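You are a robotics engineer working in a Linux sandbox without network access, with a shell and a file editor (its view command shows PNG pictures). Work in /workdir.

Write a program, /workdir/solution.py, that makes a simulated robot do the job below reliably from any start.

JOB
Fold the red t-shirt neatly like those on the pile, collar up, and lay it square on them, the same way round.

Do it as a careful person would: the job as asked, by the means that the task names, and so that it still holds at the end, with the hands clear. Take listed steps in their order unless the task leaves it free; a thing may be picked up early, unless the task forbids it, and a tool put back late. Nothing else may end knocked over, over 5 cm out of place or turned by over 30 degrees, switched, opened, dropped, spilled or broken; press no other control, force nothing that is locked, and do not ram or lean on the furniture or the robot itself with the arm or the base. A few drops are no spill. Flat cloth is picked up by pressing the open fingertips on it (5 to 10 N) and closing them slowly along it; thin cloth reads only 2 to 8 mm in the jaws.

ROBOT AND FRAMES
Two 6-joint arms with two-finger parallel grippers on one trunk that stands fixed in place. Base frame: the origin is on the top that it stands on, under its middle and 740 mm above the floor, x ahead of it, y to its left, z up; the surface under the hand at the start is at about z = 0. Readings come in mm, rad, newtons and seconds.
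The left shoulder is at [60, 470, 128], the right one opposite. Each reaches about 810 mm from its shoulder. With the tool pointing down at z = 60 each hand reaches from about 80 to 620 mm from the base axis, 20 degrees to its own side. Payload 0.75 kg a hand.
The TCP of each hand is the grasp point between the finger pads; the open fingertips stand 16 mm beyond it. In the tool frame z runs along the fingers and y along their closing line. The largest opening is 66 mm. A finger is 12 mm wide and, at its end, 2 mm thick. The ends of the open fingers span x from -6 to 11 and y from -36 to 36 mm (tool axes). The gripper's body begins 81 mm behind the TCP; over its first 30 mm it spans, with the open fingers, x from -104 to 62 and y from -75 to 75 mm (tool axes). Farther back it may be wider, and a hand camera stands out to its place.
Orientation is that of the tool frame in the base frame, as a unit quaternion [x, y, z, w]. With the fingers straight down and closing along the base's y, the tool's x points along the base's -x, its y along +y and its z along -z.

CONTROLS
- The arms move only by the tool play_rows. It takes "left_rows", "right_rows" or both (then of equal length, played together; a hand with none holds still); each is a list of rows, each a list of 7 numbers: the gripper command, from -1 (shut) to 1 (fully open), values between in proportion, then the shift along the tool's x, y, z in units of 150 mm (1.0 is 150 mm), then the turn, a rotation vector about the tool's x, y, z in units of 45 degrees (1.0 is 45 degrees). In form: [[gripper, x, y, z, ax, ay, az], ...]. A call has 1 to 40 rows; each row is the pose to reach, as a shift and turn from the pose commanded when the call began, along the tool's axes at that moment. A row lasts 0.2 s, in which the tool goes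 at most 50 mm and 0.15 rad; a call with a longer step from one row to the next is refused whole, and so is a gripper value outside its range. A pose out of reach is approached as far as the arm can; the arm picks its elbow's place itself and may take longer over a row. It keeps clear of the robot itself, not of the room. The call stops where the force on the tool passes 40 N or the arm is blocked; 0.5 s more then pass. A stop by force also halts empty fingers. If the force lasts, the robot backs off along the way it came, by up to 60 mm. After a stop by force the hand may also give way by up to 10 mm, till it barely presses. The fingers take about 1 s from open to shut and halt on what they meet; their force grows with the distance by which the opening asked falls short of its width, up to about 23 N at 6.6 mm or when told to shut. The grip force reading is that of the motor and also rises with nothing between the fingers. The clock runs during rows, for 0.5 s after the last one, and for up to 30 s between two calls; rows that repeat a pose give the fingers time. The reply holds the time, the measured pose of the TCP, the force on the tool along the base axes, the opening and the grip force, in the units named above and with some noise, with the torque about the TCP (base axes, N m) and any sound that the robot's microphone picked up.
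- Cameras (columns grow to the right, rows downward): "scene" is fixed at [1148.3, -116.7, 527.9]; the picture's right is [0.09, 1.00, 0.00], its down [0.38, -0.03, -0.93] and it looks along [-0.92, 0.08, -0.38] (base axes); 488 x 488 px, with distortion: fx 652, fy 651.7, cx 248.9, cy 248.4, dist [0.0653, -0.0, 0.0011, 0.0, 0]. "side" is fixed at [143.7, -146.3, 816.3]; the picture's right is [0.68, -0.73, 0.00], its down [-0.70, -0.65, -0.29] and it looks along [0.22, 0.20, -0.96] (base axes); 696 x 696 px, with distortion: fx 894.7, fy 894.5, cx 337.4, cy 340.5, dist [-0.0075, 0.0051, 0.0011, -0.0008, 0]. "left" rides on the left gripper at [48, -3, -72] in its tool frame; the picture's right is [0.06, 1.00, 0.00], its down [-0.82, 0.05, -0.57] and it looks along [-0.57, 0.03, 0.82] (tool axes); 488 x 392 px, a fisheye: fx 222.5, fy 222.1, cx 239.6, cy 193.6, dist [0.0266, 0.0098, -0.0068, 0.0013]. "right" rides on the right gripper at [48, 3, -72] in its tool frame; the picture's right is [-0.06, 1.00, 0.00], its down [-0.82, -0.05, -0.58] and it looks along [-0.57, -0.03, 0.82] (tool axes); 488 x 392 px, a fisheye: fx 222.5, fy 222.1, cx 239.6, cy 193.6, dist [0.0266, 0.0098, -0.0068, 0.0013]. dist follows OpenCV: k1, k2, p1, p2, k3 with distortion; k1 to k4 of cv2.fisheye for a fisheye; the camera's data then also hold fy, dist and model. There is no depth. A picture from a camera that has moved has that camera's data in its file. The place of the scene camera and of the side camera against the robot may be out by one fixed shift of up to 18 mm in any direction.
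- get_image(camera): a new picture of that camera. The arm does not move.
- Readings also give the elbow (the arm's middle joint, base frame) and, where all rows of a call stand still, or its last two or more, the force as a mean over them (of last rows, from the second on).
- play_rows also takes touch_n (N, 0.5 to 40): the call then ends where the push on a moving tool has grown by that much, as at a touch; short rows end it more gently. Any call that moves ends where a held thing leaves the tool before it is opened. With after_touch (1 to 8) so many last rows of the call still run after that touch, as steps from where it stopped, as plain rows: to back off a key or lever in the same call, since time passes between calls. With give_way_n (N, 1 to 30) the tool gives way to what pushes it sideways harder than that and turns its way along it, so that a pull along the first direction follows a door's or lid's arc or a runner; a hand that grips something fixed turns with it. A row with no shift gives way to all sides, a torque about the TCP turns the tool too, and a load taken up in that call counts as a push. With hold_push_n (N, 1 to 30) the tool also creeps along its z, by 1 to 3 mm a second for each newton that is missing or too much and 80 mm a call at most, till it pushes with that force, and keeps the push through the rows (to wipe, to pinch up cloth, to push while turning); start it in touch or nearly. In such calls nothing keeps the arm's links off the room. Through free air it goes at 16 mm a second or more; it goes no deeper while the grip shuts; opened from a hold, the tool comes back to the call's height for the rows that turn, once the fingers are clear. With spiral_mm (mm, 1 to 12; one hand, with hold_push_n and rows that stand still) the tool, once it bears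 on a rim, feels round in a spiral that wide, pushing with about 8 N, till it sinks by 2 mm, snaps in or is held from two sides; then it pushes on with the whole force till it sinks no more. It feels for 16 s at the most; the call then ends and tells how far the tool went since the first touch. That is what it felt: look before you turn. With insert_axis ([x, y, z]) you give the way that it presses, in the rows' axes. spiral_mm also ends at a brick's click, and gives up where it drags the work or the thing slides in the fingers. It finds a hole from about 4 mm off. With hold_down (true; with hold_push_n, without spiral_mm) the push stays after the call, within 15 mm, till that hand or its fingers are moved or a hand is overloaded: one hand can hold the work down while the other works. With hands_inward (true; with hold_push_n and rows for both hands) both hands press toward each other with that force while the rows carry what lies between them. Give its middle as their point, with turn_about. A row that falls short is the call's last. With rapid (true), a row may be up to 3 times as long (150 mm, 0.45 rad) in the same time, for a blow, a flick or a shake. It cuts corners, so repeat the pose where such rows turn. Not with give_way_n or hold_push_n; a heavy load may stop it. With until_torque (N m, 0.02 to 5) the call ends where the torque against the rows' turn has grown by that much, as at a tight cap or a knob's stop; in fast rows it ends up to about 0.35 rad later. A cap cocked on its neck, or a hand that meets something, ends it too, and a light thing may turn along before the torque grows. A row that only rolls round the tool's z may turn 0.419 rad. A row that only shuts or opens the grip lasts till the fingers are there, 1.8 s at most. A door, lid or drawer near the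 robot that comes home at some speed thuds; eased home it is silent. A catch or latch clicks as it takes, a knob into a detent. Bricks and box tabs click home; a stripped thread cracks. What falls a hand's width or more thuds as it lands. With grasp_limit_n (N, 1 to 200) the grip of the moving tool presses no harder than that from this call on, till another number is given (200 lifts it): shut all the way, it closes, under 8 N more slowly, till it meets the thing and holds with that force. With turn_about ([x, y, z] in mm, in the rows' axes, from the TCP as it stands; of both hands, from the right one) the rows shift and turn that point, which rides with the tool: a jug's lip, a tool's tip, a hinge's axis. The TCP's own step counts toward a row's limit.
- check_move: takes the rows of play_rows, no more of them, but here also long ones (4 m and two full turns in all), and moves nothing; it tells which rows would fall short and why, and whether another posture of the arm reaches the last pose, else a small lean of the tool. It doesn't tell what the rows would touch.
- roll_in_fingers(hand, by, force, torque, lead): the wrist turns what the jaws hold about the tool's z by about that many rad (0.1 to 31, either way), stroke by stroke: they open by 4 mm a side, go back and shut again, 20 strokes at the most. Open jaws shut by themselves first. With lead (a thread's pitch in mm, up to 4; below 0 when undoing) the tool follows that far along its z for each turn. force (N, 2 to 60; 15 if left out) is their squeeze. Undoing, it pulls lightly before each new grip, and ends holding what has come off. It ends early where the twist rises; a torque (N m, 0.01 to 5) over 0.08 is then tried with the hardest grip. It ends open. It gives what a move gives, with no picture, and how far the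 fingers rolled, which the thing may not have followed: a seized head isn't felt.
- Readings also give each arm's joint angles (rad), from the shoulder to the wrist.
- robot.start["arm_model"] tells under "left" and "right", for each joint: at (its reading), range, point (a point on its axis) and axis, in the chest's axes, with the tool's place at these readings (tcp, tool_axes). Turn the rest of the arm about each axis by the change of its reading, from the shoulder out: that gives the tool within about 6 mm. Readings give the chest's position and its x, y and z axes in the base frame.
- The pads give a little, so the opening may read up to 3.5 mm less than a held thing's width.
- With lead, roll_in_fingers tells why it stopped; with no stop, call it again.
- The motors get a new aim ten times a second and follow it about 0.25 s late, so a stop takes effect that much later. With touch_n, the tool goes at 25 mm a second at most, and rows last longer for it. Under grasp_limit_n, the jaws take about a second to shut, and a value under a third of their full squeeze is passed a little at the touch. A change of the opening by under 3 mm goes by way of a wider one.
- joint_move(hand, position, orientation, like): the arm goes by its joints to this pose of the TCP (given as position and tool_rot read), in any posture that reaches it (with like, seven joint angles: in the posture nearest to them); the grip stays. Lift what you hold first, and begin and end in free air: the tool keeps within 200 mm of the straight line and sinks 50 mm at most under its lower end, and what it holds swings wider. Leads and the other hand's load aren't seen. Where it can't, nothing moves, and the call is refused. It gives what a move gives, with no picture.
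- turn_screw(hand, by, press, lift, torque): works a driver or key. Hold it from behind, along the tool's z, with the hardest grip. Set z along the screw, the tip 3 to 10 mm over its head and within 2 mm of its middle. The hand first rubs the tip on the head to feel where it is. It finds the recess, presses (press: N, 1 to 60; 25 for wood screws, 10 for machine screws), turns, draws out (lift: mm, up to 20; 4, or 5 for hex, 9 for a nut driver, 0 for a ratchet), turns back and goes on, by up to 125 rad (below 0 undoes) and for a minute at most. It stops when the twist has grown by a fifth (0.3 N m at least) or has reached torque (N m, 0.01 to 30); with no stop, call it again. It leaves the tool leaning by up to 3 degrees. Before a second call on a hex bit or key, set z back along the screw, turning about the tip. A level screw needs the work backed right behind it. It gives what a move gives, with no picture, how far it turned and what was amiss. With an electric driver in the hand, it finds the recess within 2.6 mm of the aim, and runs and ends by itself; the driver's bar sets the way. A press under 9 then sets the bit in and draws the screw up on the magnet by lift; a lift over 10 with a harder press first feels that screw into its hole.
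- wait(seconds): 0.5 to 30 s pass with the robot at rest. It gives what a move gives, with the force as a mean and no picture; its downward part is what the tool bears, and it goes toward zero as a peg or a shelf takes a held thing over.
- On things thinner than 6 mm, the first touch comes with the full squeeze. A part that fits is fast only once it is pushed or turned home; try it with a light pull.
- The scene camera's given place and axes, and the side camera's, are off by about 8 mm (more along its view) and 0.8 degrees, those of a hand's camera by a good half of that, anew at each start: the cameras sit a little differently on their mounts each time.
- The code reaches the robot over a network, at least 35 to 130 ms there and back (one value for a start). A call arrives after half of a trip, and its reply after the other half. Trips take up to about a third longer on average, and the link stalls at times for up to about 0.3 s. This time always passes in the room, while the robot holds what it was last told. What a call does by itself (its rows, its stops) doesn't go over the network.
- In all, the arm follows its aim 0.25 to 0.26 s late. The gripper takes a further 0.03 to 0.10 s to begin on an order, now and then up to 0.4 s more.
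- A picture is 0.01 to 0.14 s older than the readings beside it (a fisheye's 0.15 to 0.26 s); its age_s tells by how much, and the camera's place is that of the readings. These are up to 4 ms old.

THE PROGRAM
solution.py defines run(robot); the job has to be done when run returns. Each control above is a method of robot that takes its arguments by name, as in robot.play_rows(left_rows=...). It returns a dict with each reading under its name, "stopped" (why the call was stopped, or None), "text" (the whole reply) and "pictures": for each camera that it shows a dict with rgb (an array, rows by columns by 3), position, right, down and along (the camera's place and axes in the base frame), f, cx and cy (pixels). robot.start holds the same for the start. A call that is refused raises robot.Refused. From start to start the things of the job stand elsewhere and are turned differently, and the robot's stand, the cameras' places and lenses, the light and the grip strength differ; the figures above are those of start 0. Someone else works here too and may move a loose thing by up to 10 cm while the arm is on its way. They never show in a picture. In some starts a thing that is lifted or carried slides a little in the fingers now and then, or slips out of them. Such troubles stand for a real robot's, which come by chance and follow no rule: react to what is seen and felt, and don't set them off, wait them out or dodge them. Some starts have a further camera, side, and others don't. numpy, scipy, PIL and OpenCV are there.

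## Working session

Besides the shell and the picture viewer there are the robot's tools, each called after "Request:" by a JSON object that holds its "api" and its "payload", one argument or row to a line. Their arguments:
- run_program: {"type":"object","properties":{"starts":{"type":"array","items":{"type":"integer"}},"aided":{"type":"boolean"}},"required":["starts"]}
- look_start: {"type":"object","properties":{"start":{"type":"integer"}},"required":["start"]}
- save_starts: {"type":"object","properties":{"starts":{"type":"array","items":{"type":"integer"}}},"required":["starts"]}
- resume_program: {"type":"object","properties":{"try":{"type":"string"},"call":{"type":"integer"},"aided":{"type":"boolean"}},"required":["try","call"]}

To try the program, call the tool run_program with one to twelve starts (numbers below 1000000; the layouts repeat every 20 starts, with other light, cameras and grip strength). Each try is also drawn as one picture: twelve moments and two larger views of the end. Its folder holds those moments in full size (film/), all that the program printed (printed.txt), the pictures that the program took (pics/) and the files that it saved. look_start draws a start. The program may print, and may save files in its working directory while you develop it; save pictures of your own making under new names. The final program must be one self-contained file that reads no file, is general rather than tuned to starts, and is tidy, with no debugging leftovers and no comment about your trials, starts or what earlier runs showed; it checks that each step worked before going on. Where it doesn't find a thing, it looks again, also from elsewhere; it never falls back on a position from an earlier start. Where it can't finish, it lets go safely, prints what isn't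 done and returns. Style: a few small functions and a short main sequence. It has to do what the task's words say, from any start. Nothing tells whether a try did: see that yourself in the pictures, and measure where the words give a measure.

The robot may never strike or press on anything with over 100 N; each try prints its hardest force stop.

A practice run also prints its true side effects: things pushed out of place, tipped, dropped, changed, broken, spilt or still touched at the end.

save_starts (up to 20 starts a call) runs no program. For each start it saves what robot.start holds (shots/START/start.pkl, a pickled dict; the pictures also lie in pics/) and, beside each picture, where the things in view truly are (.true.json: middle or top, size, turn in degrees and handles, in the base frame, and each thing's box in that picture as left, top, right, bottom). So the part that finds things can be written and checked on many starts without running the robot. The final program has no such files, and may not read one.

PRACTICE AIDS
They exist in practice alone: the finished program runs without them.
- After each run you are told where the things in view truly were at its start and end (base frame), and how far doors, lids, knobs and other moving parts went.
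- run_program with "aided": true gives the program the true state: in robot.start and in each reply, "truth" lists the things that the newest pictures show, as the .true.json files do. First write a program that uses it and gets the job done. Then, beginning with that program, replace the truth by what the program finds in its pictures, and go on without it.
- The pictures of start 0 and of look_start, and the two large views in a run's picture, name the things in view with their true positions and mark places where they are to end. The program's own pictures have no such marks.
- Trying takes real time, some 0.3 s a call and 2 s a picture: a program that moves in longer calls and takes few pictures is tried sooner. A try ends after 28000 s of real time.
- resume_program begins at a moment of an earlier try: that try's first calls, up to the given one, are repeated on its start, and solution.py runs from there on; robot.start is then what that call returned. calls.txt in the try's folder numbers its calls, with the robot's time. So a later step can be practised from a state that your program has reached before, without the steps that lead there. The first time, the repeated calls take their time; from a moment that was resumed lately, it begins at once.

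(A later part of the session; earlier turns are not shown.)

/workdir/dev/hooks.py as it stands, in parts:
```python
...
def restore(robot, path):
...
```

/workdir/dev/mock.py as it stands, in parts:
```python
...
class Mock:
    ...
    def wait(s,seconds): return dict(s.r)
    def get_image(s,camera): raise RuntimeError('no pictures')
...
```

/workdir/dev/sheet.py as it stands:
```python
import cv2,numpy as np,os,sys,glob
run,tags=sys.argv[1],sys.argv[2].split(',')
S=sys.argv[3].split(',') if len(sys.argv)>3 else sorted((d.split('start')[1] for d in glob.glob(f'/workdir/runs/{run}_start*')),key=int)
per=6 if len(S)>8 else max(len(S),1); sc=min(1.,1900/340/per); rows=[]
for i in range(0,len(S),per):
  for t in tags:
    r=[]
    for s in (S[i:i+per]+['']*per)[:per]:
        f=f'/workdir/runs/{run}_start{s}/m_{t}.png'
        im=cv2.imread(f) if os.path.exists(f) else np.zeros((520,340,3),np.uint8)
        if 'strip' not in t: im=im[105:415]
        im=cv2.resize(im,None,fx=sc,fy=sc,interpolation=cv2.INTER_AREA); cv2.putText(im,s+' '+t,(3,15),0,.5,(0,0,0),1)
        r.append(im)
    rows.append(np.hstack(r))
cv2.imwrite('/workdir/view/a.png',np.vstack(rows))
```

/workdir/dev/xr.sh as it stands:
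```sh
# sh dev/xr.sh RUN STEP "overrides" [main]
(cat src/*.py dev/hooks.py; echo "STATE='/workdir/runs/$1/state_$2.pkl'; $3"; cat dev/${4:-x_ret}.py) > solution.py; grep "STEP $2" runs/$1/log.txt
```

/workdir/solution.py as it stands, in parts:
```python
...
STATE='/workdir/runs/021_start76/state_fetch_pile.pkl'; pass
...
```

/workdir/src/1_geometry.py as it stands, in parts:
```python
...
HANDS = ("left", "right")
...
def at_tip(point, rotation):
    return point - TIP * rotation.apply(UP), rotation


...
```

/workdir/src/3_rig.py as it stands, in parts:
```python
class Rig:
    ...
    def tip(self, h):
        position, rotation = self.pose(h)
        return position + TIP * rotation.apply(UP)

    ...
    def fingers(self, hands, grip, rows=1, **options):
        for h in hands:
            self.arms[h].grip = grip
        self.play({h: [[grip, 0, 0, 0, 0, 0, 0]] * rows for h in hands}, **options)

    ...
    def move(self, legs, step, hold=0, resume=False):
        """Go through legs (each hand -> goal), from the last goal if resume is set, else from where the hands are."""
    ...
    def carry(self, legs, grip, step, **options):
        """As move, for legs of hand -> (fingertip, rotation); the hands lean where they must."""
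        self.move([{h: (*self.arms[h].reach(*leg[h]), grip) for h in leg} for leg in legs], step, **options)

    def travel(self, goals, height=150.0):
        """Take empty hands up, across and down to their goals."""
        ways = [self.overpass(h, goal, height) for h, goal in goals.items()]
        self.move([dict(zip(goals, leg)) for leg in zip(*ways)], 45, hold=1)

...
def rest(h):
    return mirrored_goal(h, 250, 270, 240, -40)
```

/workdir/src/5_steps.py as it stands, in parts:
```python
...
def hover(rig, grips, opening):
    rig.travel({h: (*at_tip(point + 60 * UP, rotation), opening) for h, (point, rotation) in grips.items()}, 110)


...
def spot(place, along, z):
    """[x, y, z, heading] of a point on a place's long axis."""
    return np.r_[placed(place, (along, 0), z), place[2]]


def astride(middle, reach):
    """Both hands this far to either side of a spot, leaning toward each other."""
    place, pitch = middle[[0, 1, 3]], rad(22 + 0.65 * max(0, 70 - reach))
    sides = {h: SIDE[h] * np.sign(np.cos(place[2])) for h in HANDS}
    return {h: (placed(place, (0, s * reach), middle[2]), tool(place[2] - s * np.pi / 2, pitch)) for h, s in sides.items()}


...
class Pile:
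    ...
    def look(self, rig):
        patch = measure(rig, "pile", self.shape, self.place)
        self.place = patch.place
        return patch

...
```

Request:
{"api": "resume_program", "payload": {
  "try": "021_start76",
  "call": 29,
  "aided": true
}}

```text
start 76: the program ran to its end; ended at 82 s after 20 calls; force stops 0; side effects: lw pile was pushed out of place; picture: runs/026_start76/film.png
truly, at the start (base frame, mm): red t-shirt middle [281.0, 72.0, 2.0], its own corners (two of the hem, then the upper outer ends) [[518.0, -86.0, 2.0], [506.0, 246.0, 2.0], [158.0, 320.0, 3.0], [175.0, -184.0, 3.0]], the middle of its top edge [78.0, 65.0, 2.0], 100% lying open; folded red t-shirt middle [373.0, 495.0, 31.0], turned 98.0 degrees; folded red t-shirt middle [371.0, 498.0, 10.0], turned 95.0 degrees
truly, at the end (base frame, mm): red t-shirt middle [290.0, -45.0, 9.0], its own corners (two of the hem, then the upper outer ends) [[490.0, -156.0, 6.0], [483.0, -150.0, 1.0], [197.0, -37.0, 1.0], [208.0, 44.0, 6.0]], the middle of its top edge [116.0, 49.0, 2.0], 46% lying open; folded red t-shirt middle [355.0, 172.0, 31.0], turned 81.0 degrees; folded red t-shirt middle [358.0, 183.0, 10.0], turned 79.0 degrees
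cmd 11.0 tip [361. 608.   3.] F [ 6.  3. -2.] lean 11 upper [373.0, 495.0, 31.0] 8 tilt 0/0 lower [-2.  3.] packet [-157. -523.]
cmd 11.6 tip [364. 591.   5.] F [ 6.  3. -2.] lean 10 upper [374.0, 489.0, 31.0] 9 tilt 0/0 lower [-2.  2.] packet [-167. -514.]
cmd 11.0 tip [381. 508.   6.] F [ 6.  2. -1.] lean 11 upper [380.0, 408.0, 31.0] 6 tilt 0/0 lower [-2.  4.] packet [-137. -441.]
cmd 9.8 tip [386. 429.   6.] F [-4.  1. -0.] lean 11 upper [378.0, 330.0, 31.0] 1 tilt 0/0 lower [1. 7.] packet [ -95. -373.]
cmd 8.6 tip [385. 349.   5.] F [-4.  2.  1.] lean 11 upper [369.0, 251.0, 31.0] -4 tilt 0/0 lower [ 1. 11.] packet [ -58. -301.]
cmd 7.5 tip [382. 266.   7.] F [-5.  3.  0.] lean 11 upper [355.0, 172.0, 31.0] -9 tilt 0/0 lower [ 1. 12.] packet [ -30. -224.]
```

```bash
cd /workdir && python3 dev/sheet.py 021 strip0,packet0; for s in 67 72 73 74 75 76 77 78 79 84 86 89; do echo == $s $(grep -m1 "MEAS strip" runs/021_start$s/log.txt); grep -E "w=[0-9]\.[0-9]" runs/021_start$s/log.txt | awk '{for(i=1;i<=NF;i++) if($i ~ /^w=/) printf "%s ", substr($i,3); printf "| "} END{print ""}'; grep -m1 TRUE runs/021_start$s/log.txt | cut -d']' -f3-; done
```

```text
== 67 MEAS strip [314.6 -54.7] -28.3 [445.5 152.3] [-76. -3.]
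5.7 2.9 | 5.1 2.9 | 5.1 3.1 | 4.4 6.9 | 4.2 4.6 | 4.6 4.2 | 
 packet [12.  7.] top 84.0 neck [-111.   14.] corners [[-103, -84], [108, -71], [100, 72], [-121, 66]] 0.27
== 72 MEAS strip [312.7 -52.7] -28.6 [435.6 157.4] [-74. -2.]
4.0 3.5 | 4.0 3.5 | 3.8 3.3 | 6.5 6.6 | 5.0 6.0 | 5.1 6.6 | 
 packet [8. 0.] top 89.0 neck [-104.    5.] corners [[-96, -94], [98, -80], [99, 76], [-99, 86]] 0.25
== 73 MEAS strip [310.8 -52.7] -29.0 [438.7 155. ] [-74. -4.]
5.4 4.2 | 4.8 3.8 | 4.8 3.8 | 4.0 7.5 | 4.0 6.9 | 4.0 6.7 | 
 packet [3. 3.] top 81.0 neck [-109.    1.] corners [[-87, -106], [106, -70], [107, 72], [-79, 103]] 0.27
== 74 MEAS strip [308.9 -50.7] -28.6 [437.4 153.7] [-74. -3.]
5.2 3.9 | 4.9 3.8 | 5.0 3.8 | 4.4 6.3 | 4.2 5.1 | 4.2 5.2 | 
 packet [10.  4.] top 90.0 neck [-96.  13.] corners [[-95, -78], [105, -68], [93, 75], [-109, 65]] 0.24
== 75 MEAS strip [312.1 -53.6] -29.7 [438.9 159.8] [-76. -3.]
7.7 5.8 | 4.1 3.4 | 4.2 3.4 | 6.8 7.5 | 6.4 6.4 | 6.4 6.8 | 
 packet [ 5. -2.] top 79.0 neck [-100.    5.] corners [[-94, -94], [103, -79], [97, 73], [-101, 83]] 0.25
== 76 MEAS strip [305.9 -55.5] -28.1 [440.2 155.5] [-73. -2.]
3.8 3.5 | 3.8 3.6 | 3.7 3.6 | 3.8 6.1 | 3.8 5.1 | 3.8 5.1 | 
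 packet [8. 9.] top 87.0 neck [-101.   -1.] corners [[-87, -98], [104, -68], [99, 74], [-72, 114]] 0.26
== 77 MEAS strip [309.5 -53.2] -28.2 [434.1 162.6] [-73. -6.]
3.4 3.7 | 3.4 3.6 | 3.3 3.7 | 4.2 5.8 | 4.2 5.4 | 4.1 5.4 | 
 packet [12.  1.] top 87.0 neck [-101.   -0.] corners [[-97, -89], [101, -79], [99, 81], [-115, 52]] 0.26
== 78 MEAS strip [308. -54.4] -27.5 [437.3 148.9] [-75. 1.]
4.9 5.0 | 4.2 3.2 | 4.4 3.2 | 5.5 6.2 | 5.0 5.5 | 5.0 4.7 | 
 packet [4. 9.] top 88.0 neck [-102.   15.] corners [[-101, -78], [101, -65], [96, 76], [-116, 68]] 0.24
== 79 MEAS strip [300.6 -52.8] -29.8 [438.6 147.8] [-74. 5.]
6.8 4.6 | 3.6 3.9 | 3.6 3.9 | 6.6 7.0 | 6.3 6.2 | 6.3 6.3 | 
 packet [4. 6.] top 80.0 neck [-103.    9.] corners [[-97, -90], [99, -69], [98, 69], [-86, 98]] 0.26
== 84 MEAS strip [308.1 -50.1] -27.3 [438.9 143.6] [-76. 1.]
4.7 4.1 | 4.7 3.7 | 4.7 3.7 | 5.7 7.1 | 5.6 6.7 | 5.7 6.8 | 
 packet [ 6. 12.] top 82.0 neck [-101.   13.] corners [[-100, -74], [92, -72], [102, 70], [-80, 109]] 0.25
== 86 MEAS strip [304.6 -52. ] -26.0 [433.8 147.9] [-72. 5.]
3.1 4.9 | 3.0 3.0 | 3.0 3.0 | 4.7 6.0 | 4.9 5.9 | 4.9 5.9 | 
 packet [7. 9.] top 82.0 neck [-97.  24.] corners [[-98, -72], [102, -73], [100, 75], [-112, 77]] 0.25
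== 89 MEAS strip [311.3 -52.4] -30.0 [437.1 161.8] [-74. -2.]
3.9 3.7 | 3.8 3.8 | 3.8 3.8 | 5.7 6.9 | 4.8 7.1 | 5.1 7.2 | 
 packet [ 6. -0.] top 78.0 neck [-102.   -1.] corners [[-98, -89], [100, -82], [102, 72], [-87, 107]] 0.28
```

View /workdir/view/a.png

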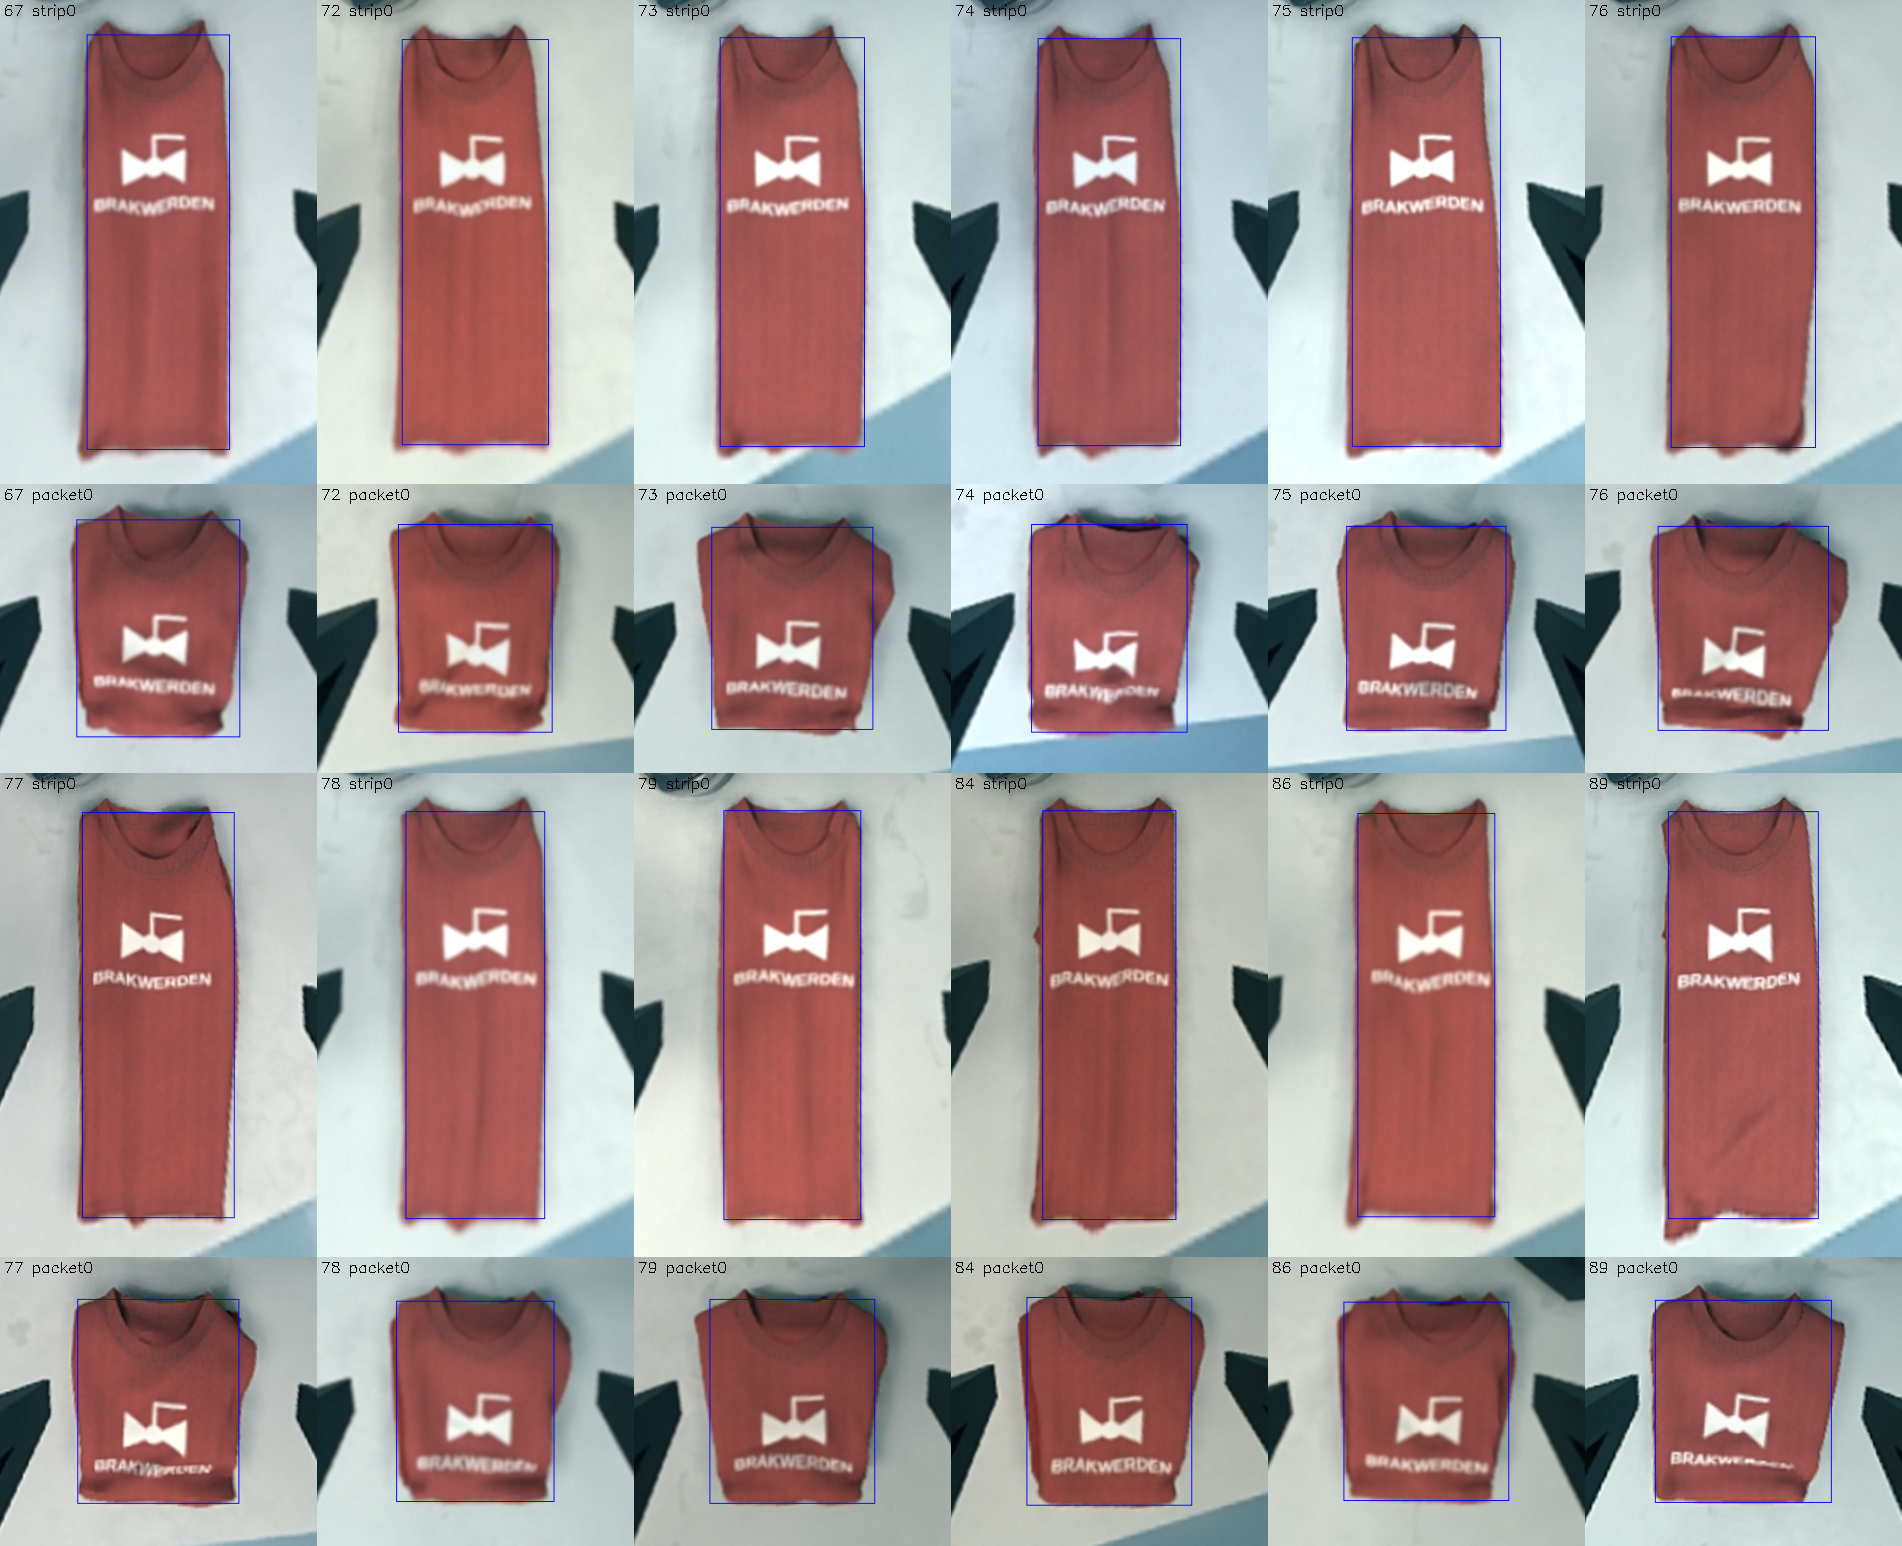

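```bash
cd /workdir && cat > dev/x_pat.py <<'E'

def snap(rig, tag):
    r = rig.robot.get_image(camera='scene'); cv2.imwrite('q_%s.png' % tag, r['pictures']['scene']['rgb'][:, :, ::-1])
    s=[t for t in r['truth'] if t['name']=='red t-shirt'][0]; print(tag, s['centre'], s['top_z'], s['corners'], [rig.tip(h).round() for h in HANDS])
def run(robot):
    rig, pile = restore(robot, STATE)
    snap(rig, '0')
    for k, (u, reach) in enumerate(((88, 52),)):
        grips = astride(spot(pile.place, u, 62), reach)
        hover(rig, grips, -0.3)
        rig.move([{h: (*at_tip(p, r), -0.3) for h, (p, r) in grips.items()}], 15)
        rig.fingers(HANDS, -0.3, 5, hold_push_n=5); snap(rig, '1')
        rig.carry([astride(spot(pile.place, u, 130), reach)], -0.3, 20); snap(rig, '2')
    rig.travel({h: rest(h) for h in HANDS}); robot.wait(seconds=2); snap(rig, '3')
    pile.look(rig)
E
sh dev/xr.sh 021_start72 check_stack pass x_pat
```

```text
STEP check_stack 55
```

Request:
{"api": "resume_program", "payload": {
  "try": "021_start72",
  "call": 55,
  "aided": true
}}

```text
start 72: the program ran to its end; ended at 178 s after 80 calls; force stops 0; side effects: lw pile was pushed out of place; picture: runs/027_start72/film.png
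truly, at the start (base frame, mm): red t-shirt middle [282.0, 0.0, 2.0], its own corners (two of the hem, then the upper outer ends) [[542.0, -117.0, 2.0], [476.0, 209.0, 2.0], [119.0, 224.0, 3.0], [220.0, -270.0, 3.0]], the middle of its top edge [83.0, -41.0, 2.0], 100% lying open; folded red t-shirt middle [394.0, 402.0, 31.0], turned 94.0 degrees; folded red t-shirt middle [392.0, 409.0, 10.0], turned 91.0 degrees
truly, at the end (base frame, mm): red t-shirt middle [393.0, 171.0, 60.0], its own corners (two of the hem, then the upper outer ends) [[321.0, 173.0, 45.0], [325.0, 219.0, 48.0], [340.0, 143.0, 59.0], [333.0, 235.0, 67.0]], the middle of its top edge [283.0, 193.0, 43.0], 25% lying open; folded red t-shirt middle [385.0, 172.0, 31.0], turned 81.0 degrees; folded red t-shirt middle [387.0, 185.0, 10.0], turned 78.0 degrees
0 [393.0, 171.0, 60.0] 89.0 [[275.0, 94.0, 45.0], [469.0, 78.0, 66.0], [495.0, 232.0, 59.0], [301.0, 272.0, 45.0]] [array([497., 213., 130.]), array([480., 111., 109.])]
1 [393.0, 171.0, 60.0] 88.0 [[275.0, 95.0, 45.0], [480.0, 83.0, 45.0], [498.0, 229.0, 49.0], [301.0, 272.0, 46.0]] [array([489., 215.,  58.]), array([466., 104.,  61.])]
2 [393.0, 171.0, 60.0] 89.0 [[274.0, 95.0, 45.0], [480.0, 84.0, 53.0], [497.0, 231.0, 54.0], [301.0, 272.0, 45.0]] [array([487., 217., 117.]), array([468., 115., 120.])]
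3 [393.0, 171.0, 60.0] 89.0 [[274.0, 95.0, 45.0], [480.0, 84.0, 53.0], [497.0, 231.0, 54.0], [301.0, 272.0, 45.0]] [array([249., 271., 229.]), array([ 251., -269.,  231.])]
```

```bash
cd /workdir && python3 -c "
import cv2,numpy as np,glob
a=[cv2.resize(cv2.imread(f)[200:488,200:488],None,fx=1.6,fy=1.6,interpolation=cv2.INTER_CUBIC) for f in sorted(glob.glob('runs/027_start72/q_*.png'))]
cv2.imwrite('view/a.png',np.hstack(a))"
```

```text
(no output)
```

View /workdir/view/a.png

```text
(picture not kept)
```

```bash
cd /workdir && cat > dev/x_pat.py <<'E'

def snap(rig, tag):
    r = rig.robot.get_image(camera='scene'); cv2.imwrite('q_%s.png' % tag, r['pictures']['scene']['rgb'][:, :, ::-1])
    s=[t for t in r['truth'] if t['name']=='red t-shirt'][0]; print(tag, s['centre'], s['top_z'], s['corners'], [rig.tip(h).round() for h in HANDS])
def run(robot):
    rig, pile = restore(robot, STATE)
    snap(rig, '0')
    for k, (u, reach) in enumerate(((-45, 52), (20, 52), (88, 52))):
        rig.carry([astride(spot(pile.place, u, 125), reach)], 0.5, 30)
        rig.carry([astride(spot(pile.place, u, 60), reach)], 0.5, 15, resume=True)
        rig.fingers(HANDS, 0.5, 5, hold_push_n=5); snap(rig, '%da' % (k+1))
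        rig.carry([astride(spot(pile.place, u, 130), reach)], 0.5, 20); snap(rig, '%db' % (k+1))
    rig.travel({h: rest(h) for h in HANDS}); robot.wait(seconds=2); snap(rig, '4')
    pile.look(rig)
E
sh dev/xr.sh 021_start72 check_stack pass x_pat
```

```text
STEP check_stack 55
```

Request:
{"api": "resume_program", "payload": {
  "try": "021_start72",
  "call": 55,
  "aided": true
}}

```text
start 72: the program ran to its end; ended at 136 s after 24 calls; force stops 0; side effects: lw pile was pushed out of place; picture: runs/028_start72/film.png
truly, at the start (base frame, mm): red t-shirt middle [282.0, 0.0, 2.0], its own corners (two of the hem, then the upper outer ends) [[542.0, -117.0, 2.0], [476.0, 209.0, 2.0], [119.0, 224.0, 3.0], [220.0, -270.0, 3.0]], the middle of its top edge [83.0, -41.0, 2.0], 100% lying open; folded red t-shirt middle [394.0, 402.0, 31.0], turned 94.0 degrees; folded red t-shirt middle [392.0, 409.0, 10.0], turned 91.0 degrees
truly, at the end (base frame, mm): red t-shirt middle [392.0, 171.0, 59.0], its own corners (two of the hem, then the upper outer ends) [[322.0, 173.0, 44.0], [323.0, 217.0, 48.0], [340.0, 143.0, 61.0], [330.0, 233.0, 64.0]], the middle of its top edge [281.0, 191.0, 43.0], 25% lying open; folded red t-shirt middle [385.0, 172.0, 31.0], turned 81.0 degrees; folded red t-shirt middle [387.0, 185.0, 10.0], turned 78.0 degrees
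0 [393.0, 171.0, 60.0] 89.0 [[275.0, 94.0, 45.0], [469.0, 78.0, 66.0], [495.0, 232.0, 59.0], [301.0, 272.0, 45.0]] [array([497., 213., 130.]), array([480., 111., 109.])]
1a [393.0, 170.0, 59.0] 88.0 [[275.0, 94.0, 46.0], [469.0, 78.0, 67.0], [495.0, 232.0, 58.0], [301.0, 267.0, 45.0]] [array([364., 232.,  65.]), array([347., 140.,  68.])]
1b [392.0, 171.0, 60.0] 88.0 [[275.0, 93.0, 44.0], [468.0, 78.0, 68.0], [495.0, 234.0, 57.0], [298.0, 269.0, 44.0]] [array([352., 238., 119.]), array([341., 135., 109.])]
2a [393.0, 170.0, 59.0] 86.0 [[275.0, 94.0, 46.0], [468.0, 78.0, 69.0], [494.0, 234.0, 57.0], [303.0, 271.0, 45.0]] [array([427., 217.,  61.]), array([411., 132.,  69.])]
2b [392.0, 171.0, 59.0] 88.0 [[274.0, 93.0, 44.0], [468.0, 79.0, 69.0], [493.0, 236.0, 56.0], [299.0, 270.0, 44.0]] [array([415., 226., 115.]), array([406., 126., 113.])]
3a [392.0, 171.0, 59.0] 88.0 [[274.0, 93.0, 45.0], [464.0, 81.0, 59.0], [493.0, 235.0, 56.0], [299.0, 270.0, 44.0]] [array([495., 209.,  64.]), array([476., 123.,  67.])]
3b [392.0, 171.0, 59.0] 88.0 [[274.0, 93.0, 44.0], [468.0, 80.0, 69.0], [493.0, 236.0, 56.0], [299.0, 270.0, 44.0]] [array([485., 214., 113.]), array([471., 117., 110.])]
4 [392.0, 171.0, 59.0] 88.0 [[274.0, 93.0, 44.0], [468.0, 80.0, 69.0], [493.0, 236.0, 56.0], [299.0, 270.0, 44.0]] [array([249., 274., 230.]), array([ 246., -271.,  235.])]
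```

```bash
cd /workdir && R=$(ls -d runs/*_start72 | tail -1) && python3 -c "
import cv2,numpy as np,glob
a=[cv2.resize(cv2.imread(f)[200:488,200:488],None,fx=1.6,fy=1.6,interpolation=cv2.INTER_CUBIC) for f in sorted(glob.glob('$R/q_*.png'))]
cv2.imwrite('view/a.png',np.vstack([np.hstack(a[:4]),np.hstack(a[4:8])]))"
```

```text
(no output)
```

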